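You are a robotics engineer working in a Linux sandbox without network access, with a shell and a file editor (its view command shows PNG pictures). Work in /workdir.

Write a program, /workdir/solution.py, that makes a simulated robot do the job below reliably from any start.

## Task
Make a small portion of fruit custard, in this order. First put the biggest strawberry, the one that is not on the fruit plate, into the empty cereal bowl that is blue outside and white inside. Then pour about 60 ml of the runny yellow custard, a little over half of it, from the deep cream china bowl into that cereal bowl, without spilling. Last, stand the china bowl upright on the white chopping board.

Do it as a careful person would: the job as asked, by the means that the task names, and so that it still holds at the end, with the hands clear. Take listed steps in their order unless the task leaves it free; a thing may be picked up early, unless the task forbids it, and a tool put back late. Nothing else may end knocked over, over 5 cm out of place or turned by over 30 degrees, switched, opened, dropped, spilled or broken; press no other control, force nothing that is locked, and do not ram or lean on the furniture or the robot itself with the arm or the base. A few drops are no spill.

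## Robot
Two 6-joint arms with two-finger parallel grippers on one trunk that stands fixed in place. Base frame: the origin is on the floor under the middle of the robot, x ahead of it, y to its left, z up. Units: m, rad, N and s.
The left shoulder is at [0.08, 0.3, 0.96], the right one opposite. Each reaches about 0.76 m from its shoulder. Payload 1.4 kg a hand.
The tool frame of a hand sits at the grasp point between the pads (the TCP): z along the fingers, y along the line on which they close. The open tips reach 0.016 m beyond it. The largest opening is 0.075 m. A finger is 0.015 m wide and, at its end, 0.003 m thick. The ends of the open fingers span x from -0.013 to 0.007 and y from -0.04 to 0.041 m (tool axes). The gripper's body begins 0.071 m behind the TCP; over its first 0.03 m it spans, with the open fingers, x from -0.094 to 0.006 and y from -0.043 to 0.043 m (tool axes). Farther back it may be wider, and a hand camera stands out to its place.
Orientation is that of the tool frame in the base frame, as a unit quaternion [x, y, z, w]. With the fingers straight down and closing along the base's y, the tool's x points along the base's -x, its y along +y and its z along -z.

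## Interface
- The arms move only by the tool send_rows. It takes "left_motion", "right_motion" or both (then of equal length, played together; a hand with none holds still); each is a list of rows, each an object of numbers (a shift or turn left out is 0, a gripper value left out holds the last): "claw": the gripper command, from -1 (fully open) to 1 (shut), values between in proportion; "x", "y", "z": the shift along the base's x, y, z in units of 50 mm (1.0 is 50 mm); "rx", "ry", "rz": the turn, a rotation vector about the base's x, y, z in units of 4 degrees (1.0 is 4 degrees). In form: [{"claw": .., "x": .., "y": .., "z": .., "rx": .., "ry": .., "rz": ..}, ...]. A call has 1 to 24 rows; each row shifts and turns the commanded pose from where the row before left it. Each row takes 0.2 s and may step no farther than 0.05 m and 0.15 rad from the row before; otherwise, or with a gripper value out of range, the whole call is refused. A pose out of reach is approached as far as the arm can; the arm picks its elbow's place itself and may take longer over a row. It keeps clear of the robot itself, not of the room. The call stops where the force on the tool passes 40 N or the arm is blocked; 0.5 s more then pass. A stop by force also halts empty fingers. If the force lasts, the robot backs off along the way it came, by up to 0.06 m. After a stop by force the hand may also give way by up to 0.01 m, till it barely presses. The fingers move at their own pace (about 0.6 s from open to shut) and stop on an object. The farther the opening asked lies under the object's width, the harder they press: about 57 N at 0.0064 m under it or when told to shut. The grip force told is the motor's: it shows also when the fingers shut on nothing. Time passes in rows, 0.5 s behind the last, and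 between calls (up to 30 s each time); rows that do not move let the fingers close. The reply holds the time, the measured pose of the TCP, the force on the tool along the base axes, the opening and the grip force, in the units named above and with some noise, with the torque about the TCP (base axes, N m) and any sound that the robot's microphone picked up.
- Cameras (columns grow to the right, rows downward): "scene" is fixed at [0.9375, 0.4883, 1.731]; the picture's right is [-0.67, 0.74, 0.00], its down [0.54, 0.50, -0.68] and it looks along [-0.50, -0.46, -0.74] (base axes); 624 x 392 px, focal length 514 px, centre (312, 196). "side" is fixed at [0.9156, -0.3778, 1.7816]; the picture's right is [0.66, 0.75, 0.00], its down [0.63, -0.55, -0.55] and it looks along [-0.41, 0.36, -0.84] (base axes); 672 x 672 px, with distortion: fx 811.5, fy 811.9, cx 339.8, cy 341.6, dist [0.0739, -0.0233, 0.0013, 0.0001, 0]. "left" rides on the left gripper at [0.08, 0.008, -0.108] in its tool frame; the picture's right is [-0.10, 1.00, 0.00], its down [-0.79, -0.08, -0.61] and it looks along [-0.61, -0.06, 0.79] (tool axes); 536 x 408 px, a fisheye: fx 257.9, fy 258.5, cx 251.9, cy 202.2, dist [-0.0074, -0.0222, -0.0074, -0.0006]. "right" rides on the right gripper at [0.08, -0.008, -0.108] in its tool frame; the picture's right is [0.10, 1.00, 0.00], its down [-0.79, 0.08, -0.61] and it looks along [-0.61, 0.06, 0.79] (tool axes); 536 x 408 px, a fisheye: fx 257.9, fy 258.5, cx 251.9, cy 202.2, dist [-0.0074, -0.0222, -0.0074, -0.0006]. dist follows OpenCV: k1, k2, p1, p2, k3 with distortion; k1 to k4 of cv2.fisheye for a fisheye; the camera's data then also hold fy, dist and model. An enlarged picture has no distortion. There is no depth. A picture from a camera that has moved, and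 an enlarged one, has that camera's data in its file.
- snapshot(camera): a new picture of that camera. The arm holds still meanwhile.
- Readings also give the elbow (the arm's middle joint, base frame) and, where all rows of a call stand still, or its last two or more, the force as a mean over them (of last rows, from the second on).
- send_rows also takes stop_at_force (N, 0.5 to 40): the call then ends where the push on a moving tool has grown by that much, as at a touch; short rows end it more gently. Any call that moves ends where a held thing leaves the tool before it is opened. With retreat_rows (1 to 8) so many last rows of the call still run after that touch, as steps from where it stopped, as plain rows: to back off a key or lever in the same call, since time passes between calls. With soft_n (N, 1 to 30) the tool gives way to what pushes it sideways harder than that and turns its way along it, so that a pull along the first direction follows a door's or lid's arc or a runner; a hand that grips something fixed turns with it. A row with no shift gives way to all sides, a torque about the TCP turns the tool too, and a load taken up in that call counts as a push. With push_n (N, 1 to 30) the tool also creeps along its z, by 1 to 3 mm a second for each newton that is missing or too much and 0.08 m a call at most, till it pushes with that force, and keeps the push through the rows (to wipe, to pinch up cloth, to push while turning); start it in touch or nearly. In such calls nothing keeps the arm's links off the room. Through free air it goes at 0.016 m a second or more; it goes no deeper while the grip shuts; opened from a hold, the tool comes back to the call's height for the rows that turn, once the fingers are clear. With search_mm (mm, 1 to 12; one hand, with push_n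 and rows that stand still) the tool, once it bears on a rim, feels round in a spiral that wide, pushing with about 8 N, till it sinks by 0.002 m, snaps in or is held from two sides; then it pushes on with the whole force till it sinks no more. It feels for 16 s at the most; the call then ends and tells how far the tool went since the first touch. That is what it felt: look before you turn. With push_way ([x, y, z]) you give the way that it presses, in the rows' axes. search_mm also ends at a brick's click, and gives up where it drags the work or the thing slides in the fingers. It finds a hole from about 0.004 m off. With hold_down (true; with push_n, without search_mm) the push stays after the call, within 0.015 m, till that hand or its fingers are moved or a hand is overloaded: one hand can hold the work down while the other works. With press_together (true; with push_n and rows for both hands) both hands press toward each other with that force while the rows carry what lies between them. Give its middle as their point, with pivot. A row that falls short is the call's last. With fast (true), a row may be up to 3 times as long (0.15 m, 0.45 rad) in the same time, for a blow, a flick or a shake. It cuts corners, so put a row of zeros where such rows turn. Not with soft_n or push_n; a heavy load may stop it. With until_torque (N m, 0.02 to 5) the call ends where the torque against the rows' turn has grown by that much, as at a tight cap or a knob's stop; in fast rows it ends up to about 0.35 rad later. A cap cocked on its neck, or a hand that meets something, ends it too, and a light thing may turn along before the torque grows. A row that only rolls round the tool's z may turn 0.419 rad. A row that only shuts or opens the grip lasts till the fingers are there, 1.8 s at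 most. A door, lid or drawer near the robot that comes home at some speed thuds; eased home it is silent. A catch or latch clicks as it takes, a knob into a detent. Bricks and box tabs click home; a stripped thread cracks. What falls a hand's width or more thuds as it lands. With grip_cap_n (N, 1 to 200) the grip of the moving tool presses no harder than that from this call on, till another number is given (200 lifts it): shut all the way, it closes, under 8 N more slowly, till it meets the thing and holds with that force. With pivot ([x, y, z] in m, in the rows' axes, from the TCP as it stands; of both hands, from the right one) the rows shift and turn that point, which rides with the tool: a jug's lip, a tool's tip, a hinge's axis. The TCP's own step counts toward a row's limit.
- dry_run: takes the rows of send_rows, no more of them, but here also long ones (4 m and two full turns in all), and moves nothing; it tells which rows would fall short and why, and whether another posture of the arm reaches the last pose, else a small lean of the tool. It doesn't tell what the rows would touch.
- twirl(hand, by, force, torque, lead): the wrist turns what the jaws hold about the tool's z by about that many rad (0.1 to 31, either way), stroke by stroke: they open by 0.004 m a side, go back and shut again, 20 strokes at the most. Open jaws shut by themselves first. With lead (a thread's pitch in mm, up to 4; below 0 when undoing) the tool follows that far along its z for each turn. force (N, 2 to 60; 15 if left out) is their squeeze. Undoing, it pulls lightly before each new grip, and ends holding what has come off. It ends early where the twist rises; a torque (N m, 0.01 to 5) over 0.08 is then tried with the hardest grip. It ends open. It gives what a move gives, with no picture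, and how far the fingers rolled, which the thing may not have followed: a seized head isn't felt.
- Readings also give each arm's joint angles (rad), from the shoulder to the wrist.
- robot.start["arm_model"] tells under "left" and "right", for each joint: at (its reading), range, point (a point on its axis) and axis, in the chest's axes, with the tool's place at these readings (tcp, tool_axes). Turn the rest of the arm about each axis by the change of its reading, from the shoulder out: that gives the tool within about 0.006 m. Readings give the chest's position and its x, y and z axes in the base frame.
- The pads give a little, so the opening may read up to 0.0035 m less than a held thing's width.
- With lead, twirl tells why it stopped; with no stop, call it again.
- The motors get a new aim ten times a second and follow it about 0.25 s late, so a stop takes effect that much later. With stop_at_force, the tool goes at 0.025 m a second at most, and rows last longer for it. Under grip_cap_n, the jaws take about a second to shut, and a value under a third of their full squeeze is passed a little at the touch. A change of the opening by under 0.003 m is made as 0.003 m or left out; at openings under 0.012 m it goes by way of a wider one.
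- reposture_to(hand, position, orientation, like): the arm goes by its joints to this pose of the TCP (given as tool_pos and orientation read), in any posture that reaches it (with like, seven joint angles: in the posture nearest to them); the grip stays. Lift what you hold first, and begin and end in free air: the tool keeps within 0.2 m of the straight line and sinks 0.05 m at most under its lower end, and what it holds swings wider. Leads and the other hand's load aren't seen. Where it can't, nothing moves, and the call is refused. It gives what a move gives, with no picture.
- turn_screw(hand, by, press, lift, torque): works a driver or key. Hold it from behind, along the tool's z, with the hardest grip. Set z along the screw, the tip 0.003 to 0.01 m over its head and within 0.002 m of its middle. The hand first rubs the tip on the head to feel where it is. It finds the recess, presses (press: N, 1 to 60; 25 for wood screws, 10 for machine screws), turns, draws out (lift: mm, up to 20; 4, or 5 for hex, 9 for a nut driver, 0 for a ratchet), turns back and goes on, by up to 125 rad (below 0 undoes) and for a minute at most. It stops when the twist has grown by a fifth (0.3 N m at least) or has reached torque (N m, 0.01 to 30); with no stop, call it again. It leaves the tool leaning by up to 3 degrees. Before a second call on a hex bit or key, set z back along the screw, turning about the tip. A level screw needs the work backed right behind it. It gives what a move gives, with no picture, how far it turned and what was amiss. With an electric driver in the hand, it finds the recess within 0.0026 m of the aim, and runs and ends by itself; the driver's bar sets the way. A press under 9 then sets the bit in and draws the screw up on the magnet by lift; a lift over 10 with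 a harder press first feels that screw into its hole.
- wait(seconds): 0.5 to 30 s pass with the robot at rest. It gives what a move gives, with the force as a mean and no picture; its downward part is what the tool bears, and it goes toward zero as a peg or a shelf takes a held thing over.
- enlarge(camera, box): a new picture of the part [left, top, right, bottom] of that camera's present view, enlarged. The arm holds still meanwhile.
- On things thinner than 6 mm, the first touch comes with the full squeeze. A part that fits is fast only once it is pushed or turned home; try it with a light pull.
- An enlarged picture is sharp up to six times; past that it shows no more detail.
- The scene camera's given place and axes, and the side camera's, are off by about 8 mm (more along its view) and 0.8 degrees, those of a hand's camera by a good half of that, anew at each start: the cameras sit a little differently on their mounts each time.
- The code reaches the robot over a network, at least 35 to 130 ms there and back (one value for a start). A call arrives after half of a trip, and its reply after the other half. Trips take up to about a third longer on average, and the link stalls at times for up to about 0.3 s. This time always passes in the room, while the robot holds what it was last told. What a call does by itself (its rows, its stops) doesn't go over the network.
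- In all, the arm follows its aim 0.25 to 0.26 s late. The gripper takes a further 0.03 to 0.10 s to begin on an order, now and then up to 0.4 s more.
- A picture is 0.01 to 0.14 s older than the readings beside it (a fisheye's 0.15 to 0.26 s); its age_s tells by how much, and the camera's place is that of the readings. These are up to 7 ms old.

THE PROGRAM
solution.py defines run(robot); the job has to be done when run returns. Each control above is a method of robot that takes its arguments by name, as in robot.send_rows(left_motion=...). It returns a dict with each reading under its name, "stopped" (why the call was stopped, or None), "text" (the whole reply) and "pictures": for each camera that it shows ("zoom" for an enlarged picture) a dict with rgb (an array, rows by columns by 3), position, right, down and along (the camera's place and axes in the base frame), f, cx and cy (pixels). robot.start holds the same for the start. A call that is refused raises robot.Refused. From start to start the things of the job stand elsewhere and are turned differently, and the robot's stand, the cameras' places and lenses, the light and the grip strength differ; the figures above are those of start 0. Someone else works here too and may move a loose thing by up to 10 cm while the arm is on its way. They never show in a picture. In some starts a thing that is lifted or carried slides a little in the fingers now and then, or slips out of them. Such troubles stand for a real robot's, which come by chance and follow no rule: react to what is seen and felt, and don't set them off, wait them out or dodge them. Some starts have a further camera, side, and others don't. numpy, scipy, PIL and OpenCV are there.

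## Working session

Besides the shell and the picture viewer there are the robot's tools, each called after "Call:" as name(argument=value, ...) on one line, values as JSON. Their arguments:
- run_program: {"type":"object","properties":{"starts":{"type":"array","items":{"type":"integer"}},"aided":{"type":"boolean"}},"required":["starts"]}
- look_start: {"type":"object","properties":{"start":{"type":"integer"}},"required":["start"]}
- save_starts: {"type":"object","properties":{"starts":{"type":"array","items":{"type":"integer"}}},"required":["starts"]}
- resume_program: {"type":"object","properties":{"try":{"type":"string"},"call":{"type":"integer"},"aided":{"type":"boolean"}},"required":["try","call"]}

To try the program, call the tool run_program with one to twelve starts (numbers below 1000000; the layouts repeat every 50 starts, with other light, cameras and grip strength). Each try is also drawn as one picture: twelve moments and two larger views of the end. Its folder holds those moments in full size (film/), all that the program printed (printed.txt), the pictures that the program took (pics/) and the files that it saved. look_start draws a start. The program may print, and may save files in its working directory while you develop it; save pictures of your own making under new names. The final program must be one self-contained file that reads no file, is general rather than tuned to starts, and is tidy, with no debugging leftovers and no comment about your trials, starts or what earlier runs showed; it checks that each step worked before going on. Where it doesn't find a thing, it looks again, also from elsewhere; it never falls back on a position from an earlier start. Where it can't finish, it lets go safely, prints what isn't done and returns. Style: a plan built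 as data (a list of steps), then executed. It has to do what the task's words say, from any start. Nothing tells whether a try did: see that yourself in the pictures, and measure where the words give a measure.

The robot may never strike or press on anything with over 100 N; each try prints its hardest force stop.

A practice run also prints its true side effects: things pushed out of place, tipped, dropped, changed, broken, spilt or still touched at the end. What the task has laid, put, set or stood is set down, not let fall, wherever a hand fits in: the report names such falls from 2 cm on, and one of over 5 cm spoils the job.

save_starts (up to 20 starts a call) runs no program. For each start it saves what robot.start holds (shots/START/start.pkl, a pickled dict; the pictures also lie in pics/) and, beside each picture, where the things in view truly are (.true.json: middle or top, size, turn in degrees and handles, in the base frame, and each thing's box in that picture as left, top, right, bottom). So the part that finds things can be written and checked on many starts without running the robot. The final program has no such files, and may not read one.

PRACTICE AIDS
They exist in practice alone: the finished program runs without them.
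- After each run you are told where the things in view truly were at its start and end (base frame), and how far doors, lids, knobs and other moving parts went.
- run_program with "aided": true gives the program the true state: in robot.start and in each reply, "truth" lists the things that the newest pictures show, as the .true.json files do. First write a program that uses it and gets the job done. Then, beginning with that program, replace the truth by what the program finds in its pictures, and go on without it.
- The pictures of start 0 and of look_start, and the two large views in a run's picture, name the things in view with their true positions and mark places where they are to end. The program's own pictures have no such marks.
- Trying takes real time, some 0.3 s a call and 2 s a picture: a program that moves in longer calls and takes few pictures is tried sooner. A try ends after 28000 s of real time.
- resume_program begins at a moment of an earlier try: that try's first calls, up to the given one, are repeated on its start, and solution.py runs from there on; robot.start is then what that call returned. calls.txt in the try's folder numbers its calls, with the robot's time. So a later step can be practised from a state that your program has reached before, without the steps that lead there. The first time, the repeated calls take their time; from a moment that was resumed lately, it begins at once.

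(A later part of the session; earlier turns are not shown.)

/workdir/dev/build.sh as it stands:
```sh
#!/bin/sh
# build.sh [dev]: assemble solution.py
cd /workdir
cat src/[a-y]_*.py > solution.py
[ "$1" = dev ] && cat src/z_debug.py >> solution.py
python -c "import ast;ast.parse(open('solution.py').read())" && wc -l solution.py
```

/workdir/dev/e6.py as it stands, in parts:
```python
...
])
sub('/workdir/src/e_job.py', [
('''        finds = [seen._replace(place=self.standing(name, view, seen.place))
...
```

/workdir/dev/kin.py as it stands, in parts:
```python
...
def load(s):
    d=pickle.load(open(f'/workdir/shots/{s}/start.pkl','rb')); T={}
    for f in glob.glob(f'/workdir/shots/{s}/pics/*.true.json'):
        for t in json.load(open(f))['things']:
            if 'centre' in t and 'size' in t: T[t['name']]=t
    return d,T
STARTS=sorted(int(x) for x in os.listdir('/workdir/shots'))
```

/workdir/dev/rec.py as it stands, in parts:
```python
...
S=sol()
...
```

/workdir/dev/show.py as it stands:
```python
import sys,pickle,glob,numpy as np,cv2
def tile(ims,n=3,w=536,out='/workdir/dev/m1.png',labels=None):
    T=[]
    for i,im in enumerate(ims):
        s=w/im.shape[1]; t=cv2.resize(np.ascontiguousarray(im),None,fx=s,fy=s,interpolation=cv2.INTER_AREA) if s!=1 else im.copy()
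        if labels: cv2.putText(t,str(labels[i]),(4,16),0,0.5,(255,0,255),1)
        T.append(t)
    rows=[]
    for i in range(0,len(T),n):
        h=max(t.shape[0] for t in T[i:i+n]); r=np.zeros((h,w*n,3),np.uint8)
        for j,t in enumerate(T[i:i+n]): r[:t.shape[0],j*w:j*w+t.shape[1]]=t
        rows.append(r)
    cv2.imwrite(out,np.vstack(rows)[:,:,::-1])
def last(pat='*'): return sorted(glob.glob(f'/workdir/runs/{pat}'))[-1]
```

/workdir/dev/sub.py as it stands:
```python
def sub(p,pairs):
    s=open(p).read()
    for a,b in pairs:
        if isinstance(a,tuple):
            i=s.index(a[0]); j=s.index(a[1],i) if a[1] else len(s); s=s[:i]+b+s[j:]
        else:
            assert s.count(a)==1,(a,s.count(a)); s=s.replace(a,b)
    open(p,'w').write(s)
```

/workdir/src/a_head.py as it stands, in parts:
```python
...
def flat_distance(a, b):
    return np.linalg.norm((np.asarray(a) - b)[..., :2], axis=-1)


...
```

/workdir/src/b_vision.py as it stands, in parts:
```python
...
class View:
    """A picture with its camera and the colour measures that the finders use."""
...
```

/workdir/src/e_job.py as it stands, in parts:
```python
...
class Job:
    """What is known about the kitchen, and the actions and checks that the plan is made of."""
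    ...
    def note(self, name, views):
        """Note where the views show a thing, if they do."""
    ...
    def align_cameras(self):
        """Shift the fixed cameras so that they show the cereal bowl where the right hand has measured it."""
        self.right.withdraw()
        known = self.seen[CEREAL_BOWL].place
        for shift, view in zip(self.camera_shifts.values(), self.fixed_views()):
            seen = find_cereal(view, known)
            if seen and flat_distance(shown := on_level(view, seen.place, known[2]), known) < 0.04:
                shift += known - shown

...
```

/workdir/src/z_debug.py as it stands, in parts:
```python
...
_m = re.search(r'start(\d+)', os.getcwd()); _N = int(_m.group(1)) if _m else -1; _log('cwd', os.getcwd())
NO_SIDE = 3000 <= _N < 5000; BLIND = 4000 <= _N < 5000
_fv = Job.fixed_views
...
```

```bash
cd /workdir && ls shots | tr '\n' ' '; echo; ls dev | tr '\n' ' '; echo; cat dev/rec.py; grep -n "def load" -A14 dev/kin.py; du -sh runs shots; df -h /workdir | tail -1
```

```text
0 1 10 100 1018 1069 11 1120 1171 12 1222 1273 13 1324 1375 14 1426 1477 15 151 1528 1579 16 1630 1681 17 1733 1784 18 1835 1886 19 1937 1988 2 20 202 2039 21 22 224 23 24 25 253 26 27 28 29 3 30 304 31 33 34 35 355 36 37 38 39 4 406 457 5 508 559 6 610 661 7 712 763 8 814 865 9 916 967 
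b_vision_ctx5.py boardres.pkl boards.pkl build.sh e1.py e2.py e3.py e4.py e5.py e6.py exp_dump.py exp_force.py exp_grip.py exp_lift.py fastik.py kin.py lib0.py m1.png m2.png mont.py o1.txt o2.txt prof.py reach.py reach2.py reach3.py rec.py show.py src_ctx3 sub.py sum.sh summ.py t1.py t10.py t11.py t12.py t13.py t14.py t2.py t20.py t21.py t22.py t23.py t24.py t25.py t26.py t3.py t30.py t31.py t32.py t33.py t4.py t40.py t41.py t42.py t43.py t44.py t45.py t46.py t47.py t48.py t49.py t5.py t50.py t51.py t52.py t53.py t6.py t60.py t61.py t62.py t7.py t8.py t9.py v1.py vis0.py 
import sys,pickle,glob,numpy as np,cv2,importlib.util,types
sys.path.insert(0,'/workdir/dev')
from show import tile,last
np.set_printoptions(suppress=True,linewidth=200,precision=3)
def sol():
    src=''.join(open(f).read() for f in sorted(glob.glob('/workdir/src/[a-y]_*.py')))
    m=types.ModuleType('S'); exec(compile(src,'S','exec'),m.__dict__); return m
S=sol()
def recs(run):
    R,ims=pickle.load(open(last(run)+'/rec.pkl','rb'))
    for r in R:
        r['rgb']=lambda r=r: cv2.imdecode(ims[r['pic']['tag']],1)
        r['view']=lambda r=r: S.View(dict(r['pic'],rgb=r['rgb']()))
    return R
def draw(im,view,pts,col=(255,0,0)):
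    for p in view.project(pts.reshape(-1,3)):
        if np.all(np.abs(p)<5000): cv2.circle(im,(int(p[0]*16),int(p[1]*16)),10,col,-1,cv2.LINE_AA,4)
    return im
def drawbowl(im,view,shape,b,col=(255,0,0),skin=False):
    A=S.turn_onto(S.UP,b.axis)
    return draw(im,view,b.place+(shape.skin if skin else S.circle(90)*shape.outside[0,0])@A.T,col)
31:def load(s):
32-    d=pickle.load(open(f'/workdir/shots/{s}/start.pkl','rb')); T={}
33-    for f in glob.glob(f'/workdir/shots/{s}/pics/*.true.json'):
34-        for t in json.load(open(f))['things']:
35-            if 'centre' in t and 'size' in t: T[t['name']]=t
36-    return d,T
37-STARTS=sorted(int(x) for x in os.listdir('/workdir/shots'))
4.4G	runs
390M	shots
/dev/vda        252G  6.4G   75G   8% /
```

Call:
save_starts(starts=[70000,170051,270102,370153,470204,570255,670306,770357,870408,970459,80510,180561,280612,380663,480714,580765,680816,780867,880918,980969])

```text
shots/70000: start.pkl, pics/000_scene.true.json, pics/000_right.true.json, pics/000_left.true.json, pics/000_side.true.json
shots/170051: start.pkl, pics/000_scene.true.json, pics/000_right.true.json, pics/000_left.true.json, pics/000_side.true.json
shots/270102: start.pkl, pics/000_scene.true.json, pics/000_right.true.json, pics/000_left.true.json, pics/000_side.true.json
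shots/370153: start.pkl, pics/000_scene.true.json, pics/000_right.true.json, pics/000_left.true.json, pics/000_side.true.json
shots/470204: start.pkl, pics/000_scene.true.json, pics/000_right.true.json, pics/000_left.true.json, pics/000_side.true.json
shots/570255: start.pkl, pics/000_scene.true.json, pics/000_right.true.json, pics/000_left.true.json, pics/000_side.true.json
shots/670306: start.pkl, pics/000_scene.true.json, pics/000_right.true.json, pics/000_left.true.json, pics/000_side.true.json
shots/770357: start.pkl, pics/000_scene.true.json, pics/000_right.true.json, pics/000_left.true.json, pics/000_side.true.json
shots/870408: start.pkl, pics/000_scene.true.json, pics/000_right.true.json, pics/000_left.true.json, pics/000_side.true.json
shots/970459: start.pkl, pics/000_scene.true.json, pics/000_right.true.json, pics/000_left.true.json, pics/000_side.true.json
shots/80510: start.pkl, pics/000_scene.true.json, pics/000_right.true.json, pics/000_left.true.json, pics/000_side.true.json
shots/180561: start.pkl, pics/000_scene.true.json, pics/000_right.true.json, pics/000_left.true.json, pics/000_side.true.json
shots/280612: start.pkl, pics/000_scene.true.json, pics/000_right.true.json, pics/000_left.true.json, pics/000_side.true.json
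shots/380663: start.pkl, pics/000_scene.true.json, pics/000_right.true.json, pics/000_left.true.json, pics/000_side.true.json
shots/480714: start.pkl, pics/000_scene.true.json, pics/000_right.true.json, pics/000_left.true.json, pics/000_side.true.json
shots/580765: start.pkl, pics/000_scene.true.json, pics/000_right.true.json, pics/000_left.true.json, pics/000_side.true.json
shots/680816: start.pkl, pics/000_scene.true.json, pics/000_right.true.json, pics/000_left.true.json, pics/000_side.true.json
shots/780867: start.pkl, pics/000_scene.true.json, pics/000_right.true.json, pics/000_left.true.json, pics/000_side.true.json
shots/880918: start.pkl, pics/000_scene.true.json, pics/000_right.true.json, pics/000_left.true.json, pics/000_side.true.json
shots/980969: start.pkl, pics/000_scene.true.json, pics/000_right.true.json, pics/000_left.true.json, pics/000_side.true.json
```

Call:
save_starts(starts=[71020,171071,271122,371173,471224,571275,671326,771377,871428,971479,81530,181581,281633,381684,481735,581786,681837,781888,881939,981961])

```text
shots/71020: start.pkl, pics/000_scene.true.json, pics/000_right.true.json, pics/000_left.true.json, pics/000_side.true.json
shots/171071: start.pkl, pics/000_scene.true.json, pics/000_right.true.json, pics/000_left.true.json, pics/000_side.true.json
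shots/271122: start.pkl, pics/000_scene.true.json, pics/000_right.true.json, pics/000_left.true.json, pics/000_side.true.json
shots/371173: start.pkl, pics/000_scene.true.json, pics/000_right.true.json, pics/000_left.true.json, pics/000_side.true.json
shots/471224: start.pkl, pics/000_scene.true.json, pics/000_right.true.json, pics/000_left.true.json, pics/000_side.true.json
shots/571275: start.pkl, pics/000_scene.true.json, pics/000_right.true.json, pics/000_left.true.json, pics/000_side.true.json
shots/671326: start.pkl, pics/000_scene.true.json, pics/000_right.true.json, pics/000_left.true.json, pics/000_side.true.json
shots/771377: start.pkl, pics/000_scene.true.json, pics/000_right.true.json, pics/000_left.true.json, pics/000_side.true.json
shots/871428: start.pkl, pics/000_scene.true.json, pics/000_right.true.json, pics/000_left.true.json, pics/000_side.true.json
shots/971479: start.pkl, pics/000_scene.true.json, pics/000_right.true.json, pics/000_left.true.json, pics/000_side.true.json
shots/81530: start.pkl, pics/000_scene.true.json, pics/000_right.true.json, pics/000_left.true.json, pics/000_side.true.json
shots/181581: start.pkl, pics/000_scene.true.json, pics/000_right.true.json, pics/000_left.true.json, pics/000_side.true.json
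shots/281633: start.pkl, pics/000_scene.true.json, pics/000_right.true.json, pics/000_left.true.json, pics/000_side.true.json
shots/381684: start.pkl, pics/000_scene.true.json, pics/000_right.true.json, pics/000_left.true.json, pics/000_side.true.json
shots/481735: start.pkl, pics/000_scene.true.json, pics/000_right.true.json, pics/000_left.true.json, pics/000_side.true.json
shots/581786: start.pkl, pics/000_scene.true.json, pics/000_right.true.json, pics/000_left.true.json, pics/000_side.true.json
shots/681837: start.pkl, pics/000_scene.true.json, pics/000_right.true.json, pics/000_left.true.json, pics/000_side.true.json
shots/781888: start.pkl, pics/000_scene.true.json, pics/000_right.true.json, pics/000_left.true.json, pics/000_side.true.json
shots/881939: start.pkl, pics/000_scene.true.json, pics/000_right.true.json, pics/000_left.true.json, pics/000_side.true.json
shots/981961: start.pkl, pics/000_scene.true.json, pics/000_right.true.json, pics/000_left.true.json, pics/000_side.true.json
```

```bash
cd /workdir/dev && cat > t63.py <<'E'
from rec import *
from kin import load,STARTS
from multiprocessing import Pool
class R:
    def __init__(s,d): s.start=d
KEY={S.BERRY:'big straw',S.CEREAL_BOWL:'cereal bowl',S.CHINA_BOWL:'china',S.BOARD:'board'}
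def one(s):
    d,T=load(s); job=S.Job(R(d)); o='%7d'%s; bad=False
    o+=' cam '+' '.join('%.1f'%(1000*np.linalg.norm(h.camera_offset)) for h in (job.left,job.right))
    for cam in ('scene','side'):
        if cam not in d['pictures']: o+=' | no side'; continue
        v=S.View(d['pictures'][cam]); o+=' | '+cam; job.seen={}
        for name in (S.BOARD,S.BERRY,S.CEREAL_BOWL,S.CHINA_BOWL):
            t=next((np.array(t['centre']) for n,t in T.items() if KEY[name] in n),None)
            if job.note(name,[v]):
                e=1000*S.flat_distance(job.seen[name].place,t) if t is not None else -1
                o+=' %3.0f'%e
                if e>35: o+='!'
            else: o+='   -'
    return o
if __name__=='__main__':
    for o in Pool(2).map(one,[s for s in STARTS if s>=70000]): print(o)
E
OMP_NUM_THREADS=1 python t63.py
```

```text
  70000 cam 3.8 6.3 | scene  35  24  26  21 | side   9   4   4   3
  71020 cam 4.9 7.1 | scene  17  21  17  18 | side   8  11   8   8
  80510 cam 7.8 5.1 | scene   4   3   4   5 | side   9  10   8   8
  81530 cam 5.5 3.4 | scene   9   6   9  11 | side  14  11   9   8
 170051 cam 11.5 3.0 | scene  17   -  12   9 | side  13  15  11  10
 171071 cam 5.6 12.3 | scene   8   7   7   8 | side  11   7   5   5
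 180561 cam 7.5 10.5 | scene  39!  39!  30  34 | side  17  19  15  12
 181581 cam 3.0 7.7 | scene  16  11  13  12 | side  11  10   8   8
 270102 cam 2.4 6.2 | scene   6   6   6  10 | side  11  10   9   6
 271122 cam 10.5 4.7 | scene   1   2   3   5 | side  15  13  11  10
 280612 cam 10.5 5.2 | scene  14   1   8   3 | side   9  11   7   -
 281633 cam 4.2 9.0 | scene  31  26  20  16 | side   6   7  10  13
 370153 cam 7.2 8.3 | scene   8   8  12  13 | side   7   -   5   4
 371173 cam 7.3 3.4 | scene   8  13  13  17 | side  13   6  12   7
 380663 cam 4.8 2.2 | scene  15  19  18  21 | side   8   8  10  10
 381684 cam 4.8 4.7 | scene  16   8   7   6 | side   4   9   5   -
 470204 cam 6.0 3.1 | scene   6  10  10  10 | side  13  11  11  12
 471224 cam 9.3 4.5 | scene  14  17  18  21 | side   4   4   5   5
 480714 cam 4.0 2.4 | scene  11  14  10  10 | side   6   6   7   8
 481735 cam 9.8 4.8 | scene  11  11  12  12 | side   4   8   4   6
 570255 cam 9.0 9.2 | scene   9  10   5   2 | side   9  13  11  13
 571275 cam 1.1 4.7 | scene   5  13  12  11 | side   -   9  12   9
 580765 cam 5.2 5.9 | scene   9  12  11  17 | side   8   7   7   7
 581786 cam 7.1 4.0 | scene   7   9   8  12 | side  13  12  11  12
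 670306 cam 3.8 2.4 | scene  17  13  18  16 | side   5   3   3   3
 671326 cam 3.5 4.9 | scene  22  24  19  18 | side  11  14  14  13
 680816 cam 5.3 3.5 | scene   3   7   2   4 | side  13   9  10  11
 681837 cam 9.6 5.8 | scene  26  31  31  40! | side  14  12  13  12
 770357 cam 5.9 5.2 | scene  15  17  12  12 | side   8   4  12   9
 771377 cam 2.3 5.0 | scene   8  11   7   5 | side   6   3   3   3
 780867 cam 10.2 5.2 | scene  17  17  14  14 | side   9  10   9  10
 781888 cam 3.1 3.7 | scene  17  24  23  22 | side  13  14  13  15
 870408 cam 5.2 3.2 | scene  34  25  26  24 | side   7  14   7  11
 871428 cam 9.1 2.5 | scene  18  31  25  41! | side   -   4   2   2
 880918 cam 7.5 8.9 | scene  27  30  26  25 | side   1   1   3   3
 881939 cam 2.0 3.2 | scene  41!  28  33  29 | side   2   5   4   9
 970459 cam 4.7 4.1 | scene  16  30  30  44! | side  12  10   8   7
 971479 cam 7.0 8.0 | scene   6  11   6   4 | side  15  14  14  13
 980969 cam 5.2 2.9 | scene  35  25  29  25 | side  10  11   8  10
 981961 cam 9.4 6.1 | scene  30  35!  26  34 | side  23  16  18  12
```

```bash
cd /workdir && python - <<'E'
import sys; sys.path.insert(0,'dev')
from sub import sub
sub('src/e_job.py',[("known[2]), known) < 0.04:","known[2]), known) < 0.065:")])
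sub('src/z_debug.py',[("NO_SIDE = 3000 <= _N < 5000;","NO_SIDE = 3000 <= _N < 5000 or _N >= 70000;")])
E
sh dev/build.sh dev
```

```text
1591 solution.py
```

Call:
run_program(starts=[180561,881939,970459,981961,681837,871428,70000,870408], aided=true)

```text
start 180561: the program ran to its end; ended at 241 s after 196 calls; force stops 0; side effects: none; picture: runs/033_start180561/film.png
truly, at the start (base frame, m): big strawberry middle [0.463, 0.007, 0.918], turned -122.0 degrees; cereal bowl middle [0.724, 0.017, 0.934], turned 79.0 degrees; deep china bowl middle [0.613, -0.214, 0.926], turned -54.0 degrees; chopping board top [0.583, 0.285, 0.912], turned 99.0 degrees; chopping board middle [0.583, 0.285, 0.906], turned 99.0 degrees; top counter drawer middle [0.682, -0.2, 0.771], slid to 0.0 (shut 0.0, open 0.475); spoon middle [0.732, -0.265, 0.909], turned 85.0 degrees; kitchen scale tare button middle [0.758, 0.339, 0.919], slid to -0.0 (shut 0.0, open 0.002); second counter drawer middle [0.682, -0.2, 0.629], slid to 0.0 (shut 0.0, open 0.475); baking cupboard door middle [0.484, 0.413, 0.506], turned to 0.0 degrees (shut 0.0, open 108.0)
truly, at the end (base frame, m): big strawberry middle [0.705, 0.015, 0.926], turned -132.0 degrees; cereal bowl middle [0.686, 0.004, 0.934], turned 81.0 degrees; deep china bowl middle [0.556, 0.188, 0.938], turned -30.0 degrees; chopping board top [0.583, 0.285, 0.912], turned 99.0 degrees; chopping board middle [0.583, 0.285, 0.906], turned 99.0 degrees; spoon middle [0.732, -0.265, 0.909], turned 85.0 degrees; kitchen scale tare button middle [0.758, 0.339, 0.919], slid to -0.0 (shut 0.0, open 0.002); top counter drawer middle [0.682, -0.2, 0.771], slid to 0.0 (shut 0.0, open 0.475)
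truly, parts that move: top counter drawer slides from 0 (shut) to 475 (open) mm: 0 at the start, 0 to 0 on the way, 0 at the end; kitchen scale tare button slides from 0 (shut) to 2 (open) mm: -0 at the start, -0 to -0 on the way, -0 at the end; second counter drawer slides from 0 (shut) to 475 (open) mm: 0 at the start, 0 to 0 on the way, 0 at the end; baking cupboard door turns from 0 (shut) to 108 (open) degrees: 0 at the start, 0 to 0 on the way, 0 at the end
Trouble while trying to put the strawberry into the cereal bowl: the right hand cannot reach the bowl's rim.
Done, with about 60 ml of custard poured.

start 881939: the program ran to its end; ended at 226 s after 184 calls; force stops 0; side effects: none; picture: runs/033_start881939/film.png
truly, at the start (base frame, m): big strawberry middle [0.5, -0.154, 0.918], turned 3.0 degrees; cereal bowl middle [0.726, -0.038, 0.934], turned 85.0 degrees; deep china bowl middle [0.508, -0.289, 0.926], turned 7.0 degrees; chopping board top [0.568, 0.238, 0.912], turned -95.0 degrees; chopping board middle [0.568, 0.238, 0.906], turned -95.0 degrees; kitchen scale tare button middle [0.758, 0.289, 0.919], slid to -0.0 (shut 0.0, open 0.002); baking cupboard door middle [0.484, 0.363, 0.506], turned to 0.0 degrees (shut 0.0, open 108.0); top counter drawer middle [0.682, -0.25, 0.771], slid to 0.0 (shut 0.0, open 0.475); spoon middle [0.732, -0.315, 0.909], turned 85.0 degrees; kitchen scale middle [0.84, 0.35, 0.909], turned -86.0 degrees
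truly, at the end (base frame, m): big strawberry middle [0.71, -0.039, 0.928], turned 53.0 degrees; cereal bowl middle [0.687, -0.042, 0.934], turned 90.0 degrees; deep china bowl middle [0.548, 0.178, 0.938], turned 51.0 degrees; chopping board top [0.568, 0.238, 0.912], turned -95.0 degrees; chopping board middle [0.568, 0.238, 0.906], turned -95.0 degrees; kitchen scale tare button middle [0.758, 0.289, 0.919], slid to -0.0 (shut 0.0, open 0.002)
truly, parts that move: kitchen scale tare button slides from 0 (shut) to 2 (open) mm: -0 at the start, -0 to -0 on the way, -0 at the end; baking cupboard door turns from 0 (shut) to 108 (open) degrees: 0 at the start, 0 to 0 on the way, 0 at the end; top counter drawer slides from 0 (shut) to 475 (open) mm: 0 at the start, 0 to 0 on the way, 0 at the end; second counter drawer slides from 0 (shut) to 475 (open) mm: 0 at the start, 0 to 0 on the way, 0 at the end
Done, with about 62 ml of custard poured.

start 970459: the program ran to its end; ended at 252 s after 203 calls; force stops 0; side effects: none; picture: runs/033_start970459/film.png
truly, at the start (base frame, m): big strawberry middle [0.514, -0.128, 0.918], turned 7.0 degrees; cereal bowl middle [0.691, -0.077, 0.934], turned 180.0 degrees; deep china bowl middle [0.625, -0.37, 0.926], turned -96.0 degrees; chopping board top [0.607, 0.276, 0.912], turned -89.0 degrees; chopping board middle [0.607, 0.276, 0.906], turned -89.0 degrees; top counter drawer middle [0.682, -0.3, 0.771], slid to 0.0 (shut 0.0, open 0.475); spoon middle [0.732, -0.365, 0.909], turned 85.0 degrees; kitchen scale tare button middle [0.758, 0.239, 0.919], slid to -0.0 (shut 0.0, open 0.002); second counter drawer middle [0.682, -0.3, 0.629], slid to 0.0 (shut 0.0, open 0.475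); baking cupboard door middle [0.484, 0.313, 0.506], turned to 0.0 degrees (shut 0.0, open 108.0); glass sugar bowl middle [0.82, -0.238, 0.926], turned -90.0 degrees; kitchen scale middle [0.84, 0.3, 0.909], turned -86.0 degrees
truly, at the end (base frame, m): big strawberry middle [0.688, -0.061, 0.926], turned 18.0 degrees; cereal bowl middle [0.674, -0.076, 0.934], turned -178.0 degrees; deep china bowl middle [0.592, 0.223, 0.938], turned -44.0 degrees; chopping board top [0.607, 0.276, 0.912], turned -89.0 degrees; chopping board middle [0.607, 0.276, 0.906], turned -89.0 degrees; spoon middle [0.732, -0.365, 0.909], turned 85.0 degrees; top counter drawer middle [0.682, -0.3, 0.771], slid to 0.0 (shut 0.0, open 0.475); kitchen scale tare button middle [0.758, 0.239, 0.919], slid to -0.0 (shut 0.0, open 0.002)
truly, parts that move: top counter drawer slides from 0 (shut) to 475 (open) mm: 0 at the start, 0 to 0 on the way, 0 at the end; kitchen scale tare button slides from 0 (shut) to 2 (open) mm: -0 at the start, -0 to -0 on the way, -0 at the end; second counter drawer slides from 0 (shut) to 475 (open) mm: 0 at the start, 0 to 0 on the way, 0 at the end; baking cupboard door turns from 0 (shut) to 108 (open) degrees: 0 at the start, 0 to 0 on the way, 0 at the end
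Done, with about 63 ml of custard poured.

start 981961: the program ran to its end; ended at 93 s after 66 calls; force stops 0; side effects: none; picture: runs/033_start981961/film.png
truly, at the start (base frame, m): big strawberry middle [0.463, 0.007, 0.918], turned -122.0 degrees; cereal bowl middle [0.724, 0.017, 0.934], turned 79.0 degrees; deep china bowl middle [0.613, -0.214, 0.926], turned -54.0 degrees; chopping board top [0.583, 0.285, 0.912], turned 99.0 degrees; chopping board middle [0.583, 0.285, 0.906], turned 99.0 degrees; top counter drawer middle [0.682, -0.2, 0.771], slid to 0.0 (shut 0.0, open 0.475); spoon middle [0.732, -0.265, 0.909], turned 85.0 degrees; kitchen scale tare button middle [0.758, 0.339, 0.919], slid to -0.0 (shut 0.0, open 0.002); second counter drawer middle [0.682, -0.2, 0.629], slid to 0.0 (shut 0.0, open 0.475); baking cupboard door middle [0.484, 0.413, 0.506], turned to 0.0 degrees (shut 0.0, open 108.0)
truly, at the end (base frame, m): big strawberry middle [0.457, 0.002, 0.918], turned -123.0 degrees; cereal bowl middle [0.686, 0.002, 0.934], turned 82.0 degrees; deep china bowl middle [0.613, -0.214, 0.926], turned -54.0 degrees; chopping board top [0.583, 0.285, 0.912], turned 99.0 degrees; chopping board middle [0.583, 0.285, 0.906], turned 99.0 degrees; spoon middle [0.732, -0.265, 0.909], turned 85.0 degrees; kitchen scale tare button middle [0.758, 0.339, 0.919], slid to -0.0 (shut 0.0, open 0.002); top counter drawer middle [0.682, -0.2, 0.771], slid to 0.0 (shut 0.0, open 0.475)
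truly, parts that move: top counter drawer slides from 0 (shut) to 475 (open) mm: 0 at the start, 0 to 0 on the way, 0 at the end; kitchen scale tare button slides from 0 (shut) to 2 (open) mm: -0 at the start, -0 to -0 on the way, -0 at the end; second counter drawer slides from 0 (shut) to 475 (open) mm: 0 at the start, 0 to 0 on the way, 0 at the end; baking cupboard door turns from 0 (shut) to 108 (open) degrees: 0 at the start, 0 to 0 on the way, 0 at the end
Trouble while trying to put the strawberry into the cereal bowl: the right hand cannot reach the bowl's rim.
Trouble while trying to put the strawberry into the cereal bowl: the right hand cannot reach into the cereal bowl.
Trouble while trying to put the strawberry into the cereal bowl: the right hand cannot reach into the cereal bowl.
Trouble while trying to put the strawberry into the cereal bowl: the right hand cannot reach into the cereal bowl.
Trouble while trying to put the strawberry into the cereal bowl: the right hand cannot reach into the cereal bowl.
Not done: put the strawberry into the cereal bowl.
Not done: pour 60 ml of custard into the cereal bowl.
Not done: stand the china bowl on the chopping board.

start 681837: the program ran to its end; ended at 288 s after 242 calls; force stops 0; side effects: none; picture: runs/033_start681837/film.png
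truly, at the start (base frame, m): big strawberry middle [0.496, 0.068, 0.918], turned 42.0 degrees; cereal bowl middle [0.601, -0.057, 0.934], turned -2.0 degrees; deep china bowl middle [0.454, -0.266, 0.926], turned -61.0 degrees; chopping board top [0.512, 0.349, 0.912], turned 90.0 degrees; chopping board middle [0.512, 0.349, 0.906], turned 90.0 degrees; top counter drawer middle [0.632, -0.25, 0.771], slid to 0.0 (shut 0.0, open 0.475); spoon middle [0.682, -0.315, 0.909], turned 85.0 degrees; kitchen scale tare button middle [0.708, 0.289, 0.919], slid to -0.0 (shut 0.0, open 0.002); baking cupboard door middle [0.434, 0.363, 0.506], turned to 0.0 degrees (shut 0.0, open 108.0); second counter drawer middle [0.632, -0.25, 0.629], slid to 0.0 (shut 0.0, open 0.475)
truly, at the end (base frame, m): big strawberry middle [0.606, -0.054, 0.926], turned 26.0 degrees; cereal bowl middle [0.601, -0.057, 0.934], turned -2.0 degrees; deep china bowl middle [0.486, 0.247, 0.938], turned -13.0 degrees; chopping board top [0.512, 0.349, 0.912], turned 90.0 degrees; chopping board middle [0.512, 0.349, 0.906], turned 90.0 degrees; spoon middle [0.682, -0.315, 0.909], turned 85.0 degrees; top counter drawer middle [0.632, -0.25, 0.771], slid to 0.0 (shut 0.0, open 0.475); kitchen scale tare button middle [0.708, 0.289, 0.919], slid to -0.0 (shut 0.0, open 0.002)
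truly, parts that move: top counter drawer slides from 0 (shut) to 475 (open) mm: 0 at the start, 0 to 0 on the way, 0 at the end; kitchen scale tare button slides from 0 (shut) to 2 (open) mm: -0 at the start, -0 to -0 on the way, -0 at the end; baking cupboard door turns from 0 (shut) to 108 (open) degrees: 0 at the start, 0 to 0 on the way, 0 at the end; second counter drawer slides from 0 (shut) to 475 (open) mm: 0 at the start, 0 to 0 on the way, 0 at the end
Trouble while trying to pour 60 ml of custard into the cereal bowl: the china bowl has slid too far in the fingers.
Trouble while trying to pour 60 ml of custard into the cereal bowl: the china bowl has slid too far in the fingers.
Done, with about 57 ml of custard poured.

start 871428: the program ran to its end; ended at 172 s after 129 calls; force stops 0; side effects: none; picture: runs/033_start871428/film.png
truly, at the start (base frame, m): big strawberry middle [0.413, -0.118, 0.918], turned -97.0 degrees; cereal bowl middle [0.613, -0.042, 0.934], turned 1.0 degrees; deep china bowl middle [0.446, -0.291, 0.926], turned -85.0 degrees; chopping board top [0.501, 0.277, 0.912], turned -106.0 degrees; chopping board middle [0.501, 0.277, 0.906], turned -106.0 degrees; top counter drawer middle [0.632, -0.25, 0.771], slid to 0.0 (shut 0.0, open 0.475); spoon middle [0.682, -0.315, 0.909], turned 85.0 degrees; kitchen scale tare button middle [0.708, 0.289, 0.919], slid to -0.0 (shut 0.0, open 0.002); baking cupboard door middle [0.434, 0.363, 0.506], turned to 0.0 degrees (shut 0.0, open 108.0); second counter drawer middle [0.632, -0.25, 0.629], slid to 0.0 (shut 0.0, open 0.475)
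truly, at the end (base frame, m): big strawberry middle [0.6, -0.066, 0.923], turned -19.0 degrees; cereal bowl middle [0.613, -0.042, 0.934], turned 1.0 degrees; deep china bowl middle [0.477, 0.23, 0.938], turned -41.0 degrees; chopping board top [0.501, 0.277, 0.912], turned -106.0 degrees; chopping board middle [0.501, 0.277, 0.906], turned -106.0 degrees
truly, parts that move: top counter drawer slides from 0 (shut) to 475 (open) mm: 0 at the start, 0 to 0 on the way, 0 at the end; kitchen scale tare button slides from 0 (shut) to 2 (open) mm: -0 at the start, -0 to -0 on the way, -0 at the end; baking cupboard door turns from 0 (shut) to 108 (open) degrees: 0 at the start, 0 to 0 on the way, 0 at the end; second counter drawer slides from 0 (shut) to 475 (open) mm: 0 at the start, 0 to 0 on the way, 0 at the end
Done, with about 58 ml of custard poured.

start 70000: the program ran to its end; ended at 347 s after 276 calls; force stops 0; side effects: none; picture: runs/033_start70000/film.png
truly, at the start (base frame, m): big strawberry middle [0.505, -0.17, 0.918], turned -6.0 degrees; cereal bowl middle [0.646, -0.075, 0.934], turned 9.0 degrees; deep china bowl middle [0.555, -0.327, 0.926], turned -87.0 degrees; chopping board top [0.566, 0.301, 0.912], turned -70.0 degrees; chopping board middle [0.566, 0.301, 0.906], turned -70.0 degrees; top counter drawer middle [0.682, -0.25, 0.771], slid to 0.0 (shut 0.0, open 0.475); spoon middle [0.732, -0.315, 0.909], turned 85.0 degrees; second counter drawer middle [0.682, -0.25, 0.629], slid to 0.0 (shut 0.0, open 0.475); baking cupboard door middle [0.484, 0.363, 0.506], turned to 0.0 degrees (shut 0.0, open 108.0); glass sugar bowl middle [0.82, -0.188, 0.926], turned -90.0 degrees
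truly, at the end (base frame, m): big strawberry middle [0.667, -0.069, 0.927], turned -20.0 degrees; cereal bowl middle [0.646, -0.075, 0.934], turned 9.0 degrees; deep china bowl middle [0.575, 0.252, 0.938], turned -55.0 degrees; chopping board top [0.566, 0.301, 0.912], turned -70.0 degrees; chopping board middle [0.566, 0.301, 0.906], turned -70.0 degrees; spoon middle [0.732, -0.315, 0.909], turned 85.0 degrees; top counter drawer middle [0.682, -0.25, 0.771], slid to 0.0 (shut 0.0, open 0.475)
truly, parts that move: top counter drawer slides from 0 (shut) to 475 (open) mm: 0 at the start, 0 to 0 on the way, 0 at the end; second counter drawer slides from 0 (shut) to 475 (open) mm: 0 at the start, 0 to 0 on the way, 0 at the end; baking cupboard door turns from 0 (shut) to 108 (open) degrees: 0 at the start, 0 to 0 on the way, 0 at the end; kitchen scale tare button slides from 0 (shut) to 2 (open) mm: -0 at the start, -0 to -0 on the way, -0 at the end
Trouble while trying to pour 60 ml of custard into the cereal bowl: the china bowl has slid too far in the fingers.
Trouble while trying to pour 60 ml of custard into the cereal bowl: the grip on the china bowl gives way.
Done, with about 59 ml of custard poured.

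start 870408: the program ran to its end; ended at 217 s after 160 calls; force stops 0; side effects: none; picture: runs/033_start870408/film.png
truly, at the start (base frame, m): big strawberry middle [0.414, -0.075, 0.918], turned 47.0 degrees; cereal bowl middle [0.625, -0.105, 0.934], turned 89.0 degrees; deep china bowl middle [0.559, -0.3, 0.926], turned -102.0 degrees; chopping board top [0.509, 0.219, 0.912], turned 96.0 degrees; chopping board middle [0.509, 0.219, 0.906], turned 96.0 degrees; top counter drawer middle [0.632, -0.25, 0.771], slid to 0.0 (shut 0.0, open 0.475); spoon middle [0.682, -0.315, 0.909], turned 85.0 degrees; kitchen scale tare button middle [0.708, 0.289, 0.919], slid to -0.0 (shut 0.0, open 0.002); baking cupboard door middle [0.434, 0.363, 0.506], turned to 0.0 degrees (shut 0.0, open 108.0); second counter drawer middle [0.632, -0.25, 0.629], slid to 0.0 (shut 0.0, open 0.475)
truly, at the end (base frame, m): big strawberry middle [0.647, -0.098, 0.928], turned 35.0 degrees; cereal bowl middle [0.625, -0.105, 0.934], turned 89.0 degrees; deep china bowl middle [0.543, 0.166, 0.938], turned -57.0 degrees; chopping board top [0.509, 0.219, 0.912], turned 96.0 degrees; chopping board middle [0.509, 0.219, 0.906], turned 96.0 degrees; spoon middle [0.682, -0.315, 0.909], turned 85.0 degrees; top counter drawer middle [0.632, -0.25, 0.771], slid to 0.0 (shut 0.0, open 0.475); kitchen scale tare button middle [0.708, 0.289, 0.919], slid to -0.0 (shut 0.0, open 0.002)
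truly, parts that move: top counter drawer slides from 0 (shut) to 475 (open) mm: 0 at the start, 0 to 0 on the way, 0 at the end; kitchen scale tare button slides from 0 (shut) to 2 (open) mm: -0 at the start, -0 to -0 on the way, -0 at the end; baking cupboard door turns from 0 (shut) to 108 (open) degrees: 0 at the start, 0 to 0 on the way, 0 at the end; second counter drawer slides from 0 (shut) to 475 (open) mm: 0 at the start, 0 to 0 on the way, 0 at the end
Done, with about 61 ml of custard poured.
```

```bash
cd /workdir && cut -c1-190 runs/033_start981961/log.txt | grep -v "settle\|swing" | head -70; echo; grep -E "align_cameras" runs/033*/log.txt | cut -c1-150; grep -m8 -E "find_cereal|STEP|  X " runs/033_start180561/log.txt | cut -c1-170
```

```text
   0.0 cwd /workdir/runs/033_start981961
   0.0 STEP find the things call 0
   0.0      find_board 001_scene [612.0 292.0 912.0] tilt 90.0 sup 0.95 err [29.0 7.0 0.0] truetilt 0
   0.0      find_berry 001_scene [493.4 22.7 917.1] tilt 0.0 sup 1.00 err [30.4 15.7 -0.9] truetilt 0
   0.0      find_cereal 001_scene [744.9 20.0 958.9] tilt 1.0 sup 1.00 err [20.9 3.0 -9.1] truetilt 0
   0.0      find_china 001_scene [638.4 -202.4 945.2] tilt 1.7 sup 1.00 err [25.4 11.6 -5.8] truetilt 0
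   0.0 STEP result True
   0.0 STEP put the strawberry into the cereal bowl call 1
   0.0   before open [396.4 -297.5 884.6] w 0.0750  TRUE big straw [463.0 7.0 918.0] tilt 0  TRUE china [613.0 -214.0 926.0] tilt 0  TRUE cereal bowl [724.0 17.0 934.0] tilt 0
  12.9   shut (calls 6-6) left at [398.5 300.9 1006.9] width 0.0000 force 0.0 TRUE big straw [463.0 7.0 918.0] tilt 0 TRUE china [613.0 -214.0 926.0] tilt 0
  17.7      find_cereal 008_left [720.1 17.6 983.8] tilt 3.3 sup 1.00 err [-3.9 0.6 15.8] truetilt 0
  17.7   level_by (calls 9-8) left lean [-2.4 -1.2 -1.8] shift [0.0 0.0 -13.4]
  18.9   shut (calls 9-9) left at [687.6 162.4 1127.0] width 0.0000 force 0.0 TRUE big straw [463.0 7.0 918.0] tilt 0 TRUE china [613.0 -214.0 926.0] tilt 0
  20.3      find_cereal 011_left [711.7 19.4 971.1] tilt 0.8 sup 1.00 err [-12.3 2.4 3.1] truetilt 0
  20.3   level_by (calls 12-11) left lean [-2.8 -1.  -2.6] shift [0.0 0.0 -16.4]
  20.3      fit_cereal 012_left [708.4 23.0 975.9] tilt 3.3 sup 0.67 err [-15.6 6.0 7.9] truetilt 0
  20.3      berry_in 012_left False
  20.3   before open [368.2 -297.5 1031.2] w 0.0380  TRUE big straw [463.0 7.0 918.0] tilt 0  TRUE china [613.0 -214.0 926.0] tilt 0  TRUE cereal bowl [724.0 17.0 934.0] tilt 0
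  21.3     rim_grip_pose [702.3 -51.4 958.0] pitch 61 roll 16 rel [-7.2 -69.6 -10.0]
  24.8      find_cereal 016_right [729.1 20.6 971.4] tilt 5.8 sup 0.93 err [5.1 3.6 3.4] truetilt 0
  24.8   level_by (calls 17-16) right lean [ 2.4 -1.6 -5.1] shift [0.0 0.0 4.1]
  24.8     rim_grip_pose [722.0 -56.2 958.0] pitch 65 roll 16 rel [-8.5 -69.5 -10.0]
  26.7      find_cereal 019_right [733.2 11.2 966.0] tilt 0.5 sup 0.93 err [9.2 -5.8 -2.0] truetilt 0
  26.7   level_by (calls 20-19) right lean [ 2.3 -2.1 -5.3] shift [0.0 0.0 5.8]
  26.7     rim_grip_pose [724.9 -58.5 958.0] pitch 65 roll 16 rel [-8.8 -69.4 -10.0]
  28.4      find_cereal 021_right [731.2 14.5 971.0] tilt 0.4 sup 0.56 err [7.2 -2.5 3.0] truetilt 0
  28.4   level_by (calls 22-21) right lean [ 2.4 -2.3 -5.7] shift [0.0 0.0 3.3]
  28.4     rim_grip_pose [722.8 -55.2 958.0] pitch 65 roll 16 rel [-8.4 -69.5 -10.0]
  32.7   come_down (calls 24-24) miss [-2.8 0.7 -0.4]
  34.0    WIDTH call 25 send_rows 0.038 -> 0.0053 [0.7214, -0.0535, 0.9565]
  34.0    MOVED cereal bowl [-5.0 -1.0 1.0] call 25 send_rows hand [0.7214, -0.0535, 0.9565]
  34.0   shut (calls 25-25) right at [721.4 -53.5 959.8] width 0.0053 force 51.1 TRUE big straw [463.0 7.0 918.0] tilt 0 TRUE china [613.0 -214.0 926.0] tilt 0
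  36.6    MOVED cereal bowl [-28.0 -12.0 1.0] call 26 send_rows hand [0.6934, -0.0671, 0.9562]
  37.5    MOVED cereal bowl [-6.0 -3.0 0.0] call 27 send_rows hand [0.6869, -0.07, 0.9562]
  37.5   before open [686.9 -70.0 959.5] w 0.0051  TRUE big straw [463.0 7.0 918.0] tilt 0  TRUE china [613.0 -214.0 926.0] tilt 0  TRUE cereal bowl [685.0 1.0 936.0] tilt 3
  38.5    WIDTH call 28 send_rows 0.0051 -> 0.0352 [0.6852, -0.0706, 0.9535]
  45.4      find_berry 033_scene None
  45.4      find_cereal 033_scene [707.4 4.2 957.6] tilt 1.1 sup 1.00 err [21.4 2.2 -10.4] truetilt 0
  45.4      find_china 033_scene [638.7 -201.7 945.6] tilt 1.7 sup 1.00 err [25.7 12.3 -5.4] truetilt 0
  52.2      find_berry 036_scene [493.5 22.9 917.2] tilt 0.0 sup 1.00 err [30.5 15.9 -0.8] truetilt 0
  52.2   before open [289.6 -497.6 1033.4] w 0.0352  TRUE big straw [463.0 7.0 918.0] tilt 0  TRUE china [613.0 -214.0 926.0] tilt 0  TRUE cereal bowl [686.0 2.0 934.0] tilt 0
  53.4     berry_grip_pose [492.0 22.1 921.1] pitch 40 roll 0 rel [-2.1 -1.5 3.1]
  59.3      find_berry 040_right [458.9 4.7 914.7] tilt 0.0 sup 1.00 err [-4.1 -2.3 -3.3] truetilt 0
  59.3   level_by (calls 41-40) right lean [ 2.4 -2.3 -5.7] shift [0.0 0.0 6.6]
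  59.3     berry_grip_pose [457.3 3.4 921.5] pitch 30 roll 0 rel [-1.6 -1.2 3.5]
  63.5      find_berry 046_right [459.1 0.2 918.3] tilt 0.0 sup 1.00 err [-3.9 -6.8 0.3] truetilt 0
  63.5   level_by (calls 47-46) right lean [ 2.4 -2.3 -5.7] shift [0.0 0.0 6.2]
  63.5     berry_grip_pose [457.5 -1.0 921.5] pitch 30 roll 0 rel [-1.6 -1.2 3.5]
  65.2      find_berry 048_right [461.4 0.4 919.1] tilt 0.0 sup 1.00 err [-1.6 -6.6 1.1] truetilt 0
  65.2   level_by (calls 49-48) right lean [ 2.4 -2.3 -5.7] shift [0.0 0.0 5.2]
  65.2     berry_grip_pose [459.8 -0.8 921.5] pitch 30 roll 0 rel [-1.6 -1.2 3.5]
  69.2   come_down (calls 51-52) miss [0.2 -0.2 2.4]
  73.5   shut (calls 53-53) right at [460.2 -1.4 924.0] width 0.0345 force 6.2 TRUE big straw [463.0 6.0 918.0] tilt 0 TRUE china [613.0 -214.0 926.0] tilt 0
  75.4 STEP result False
  75.4 STEP clear the hands call 54
  75.4     berry_grip_pose [459.8 -0.8 921.5] pitch 30 roll 0 rel [-1.6 -1.2 3.5]
  83.3    MOVED big straw [-6.0 -5.0 0.0] call 60 send_rows hand [0.4543, -0.005, 0.9192]
  83.3   come_down (calls 56-60) miss [-5.5 -4.2 2.9]
  83.3   before open [454.3 -5.0 924.4] w 0.0345  TRUE big straw [458.0 2.0 918.0] tilt 2  TRUE china [613.0 -214.0 926.0] tilt 0  TRUE cereal bowl [686.0 2.0 934.0] tilt 0
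  92.8 STEP result True
  92.8 cpu 5

   0.0 STEP find the things call 0
   0.0      find_cereal 001_scene [745.6 -2.7 957.0] tilt 1.6 sup 1.00 err [21.6 -19.7 -11.0] truetilt 0
   0.0 STEP result True
   0.0 STEP put the strawberry into the cereal bowl call 1
  17.6      find_cereal 008_left [721.6 15.3 984.3] tilt 3.4 sup 1.00 err [-2.4 -1.7 16.3] truetilt 0
  20.6      find_cereal 011_left [712.9 22.4 976.3] tilt 1.0 sup 1.00 err [-11.1 5.4 8.3] truetilt 0
  25.5      find_cereal 016_right [729.0 21.0 968.1] tilt 5.8 sup 0.98 err [5.0 4.0 0.1] truetilt 0
  27.5      find_cereal 019_right [733.4 10.7 969.7] tilt 0.4 sup 0.88 err [9.4 -6.3 1.7] truetilt 0
```

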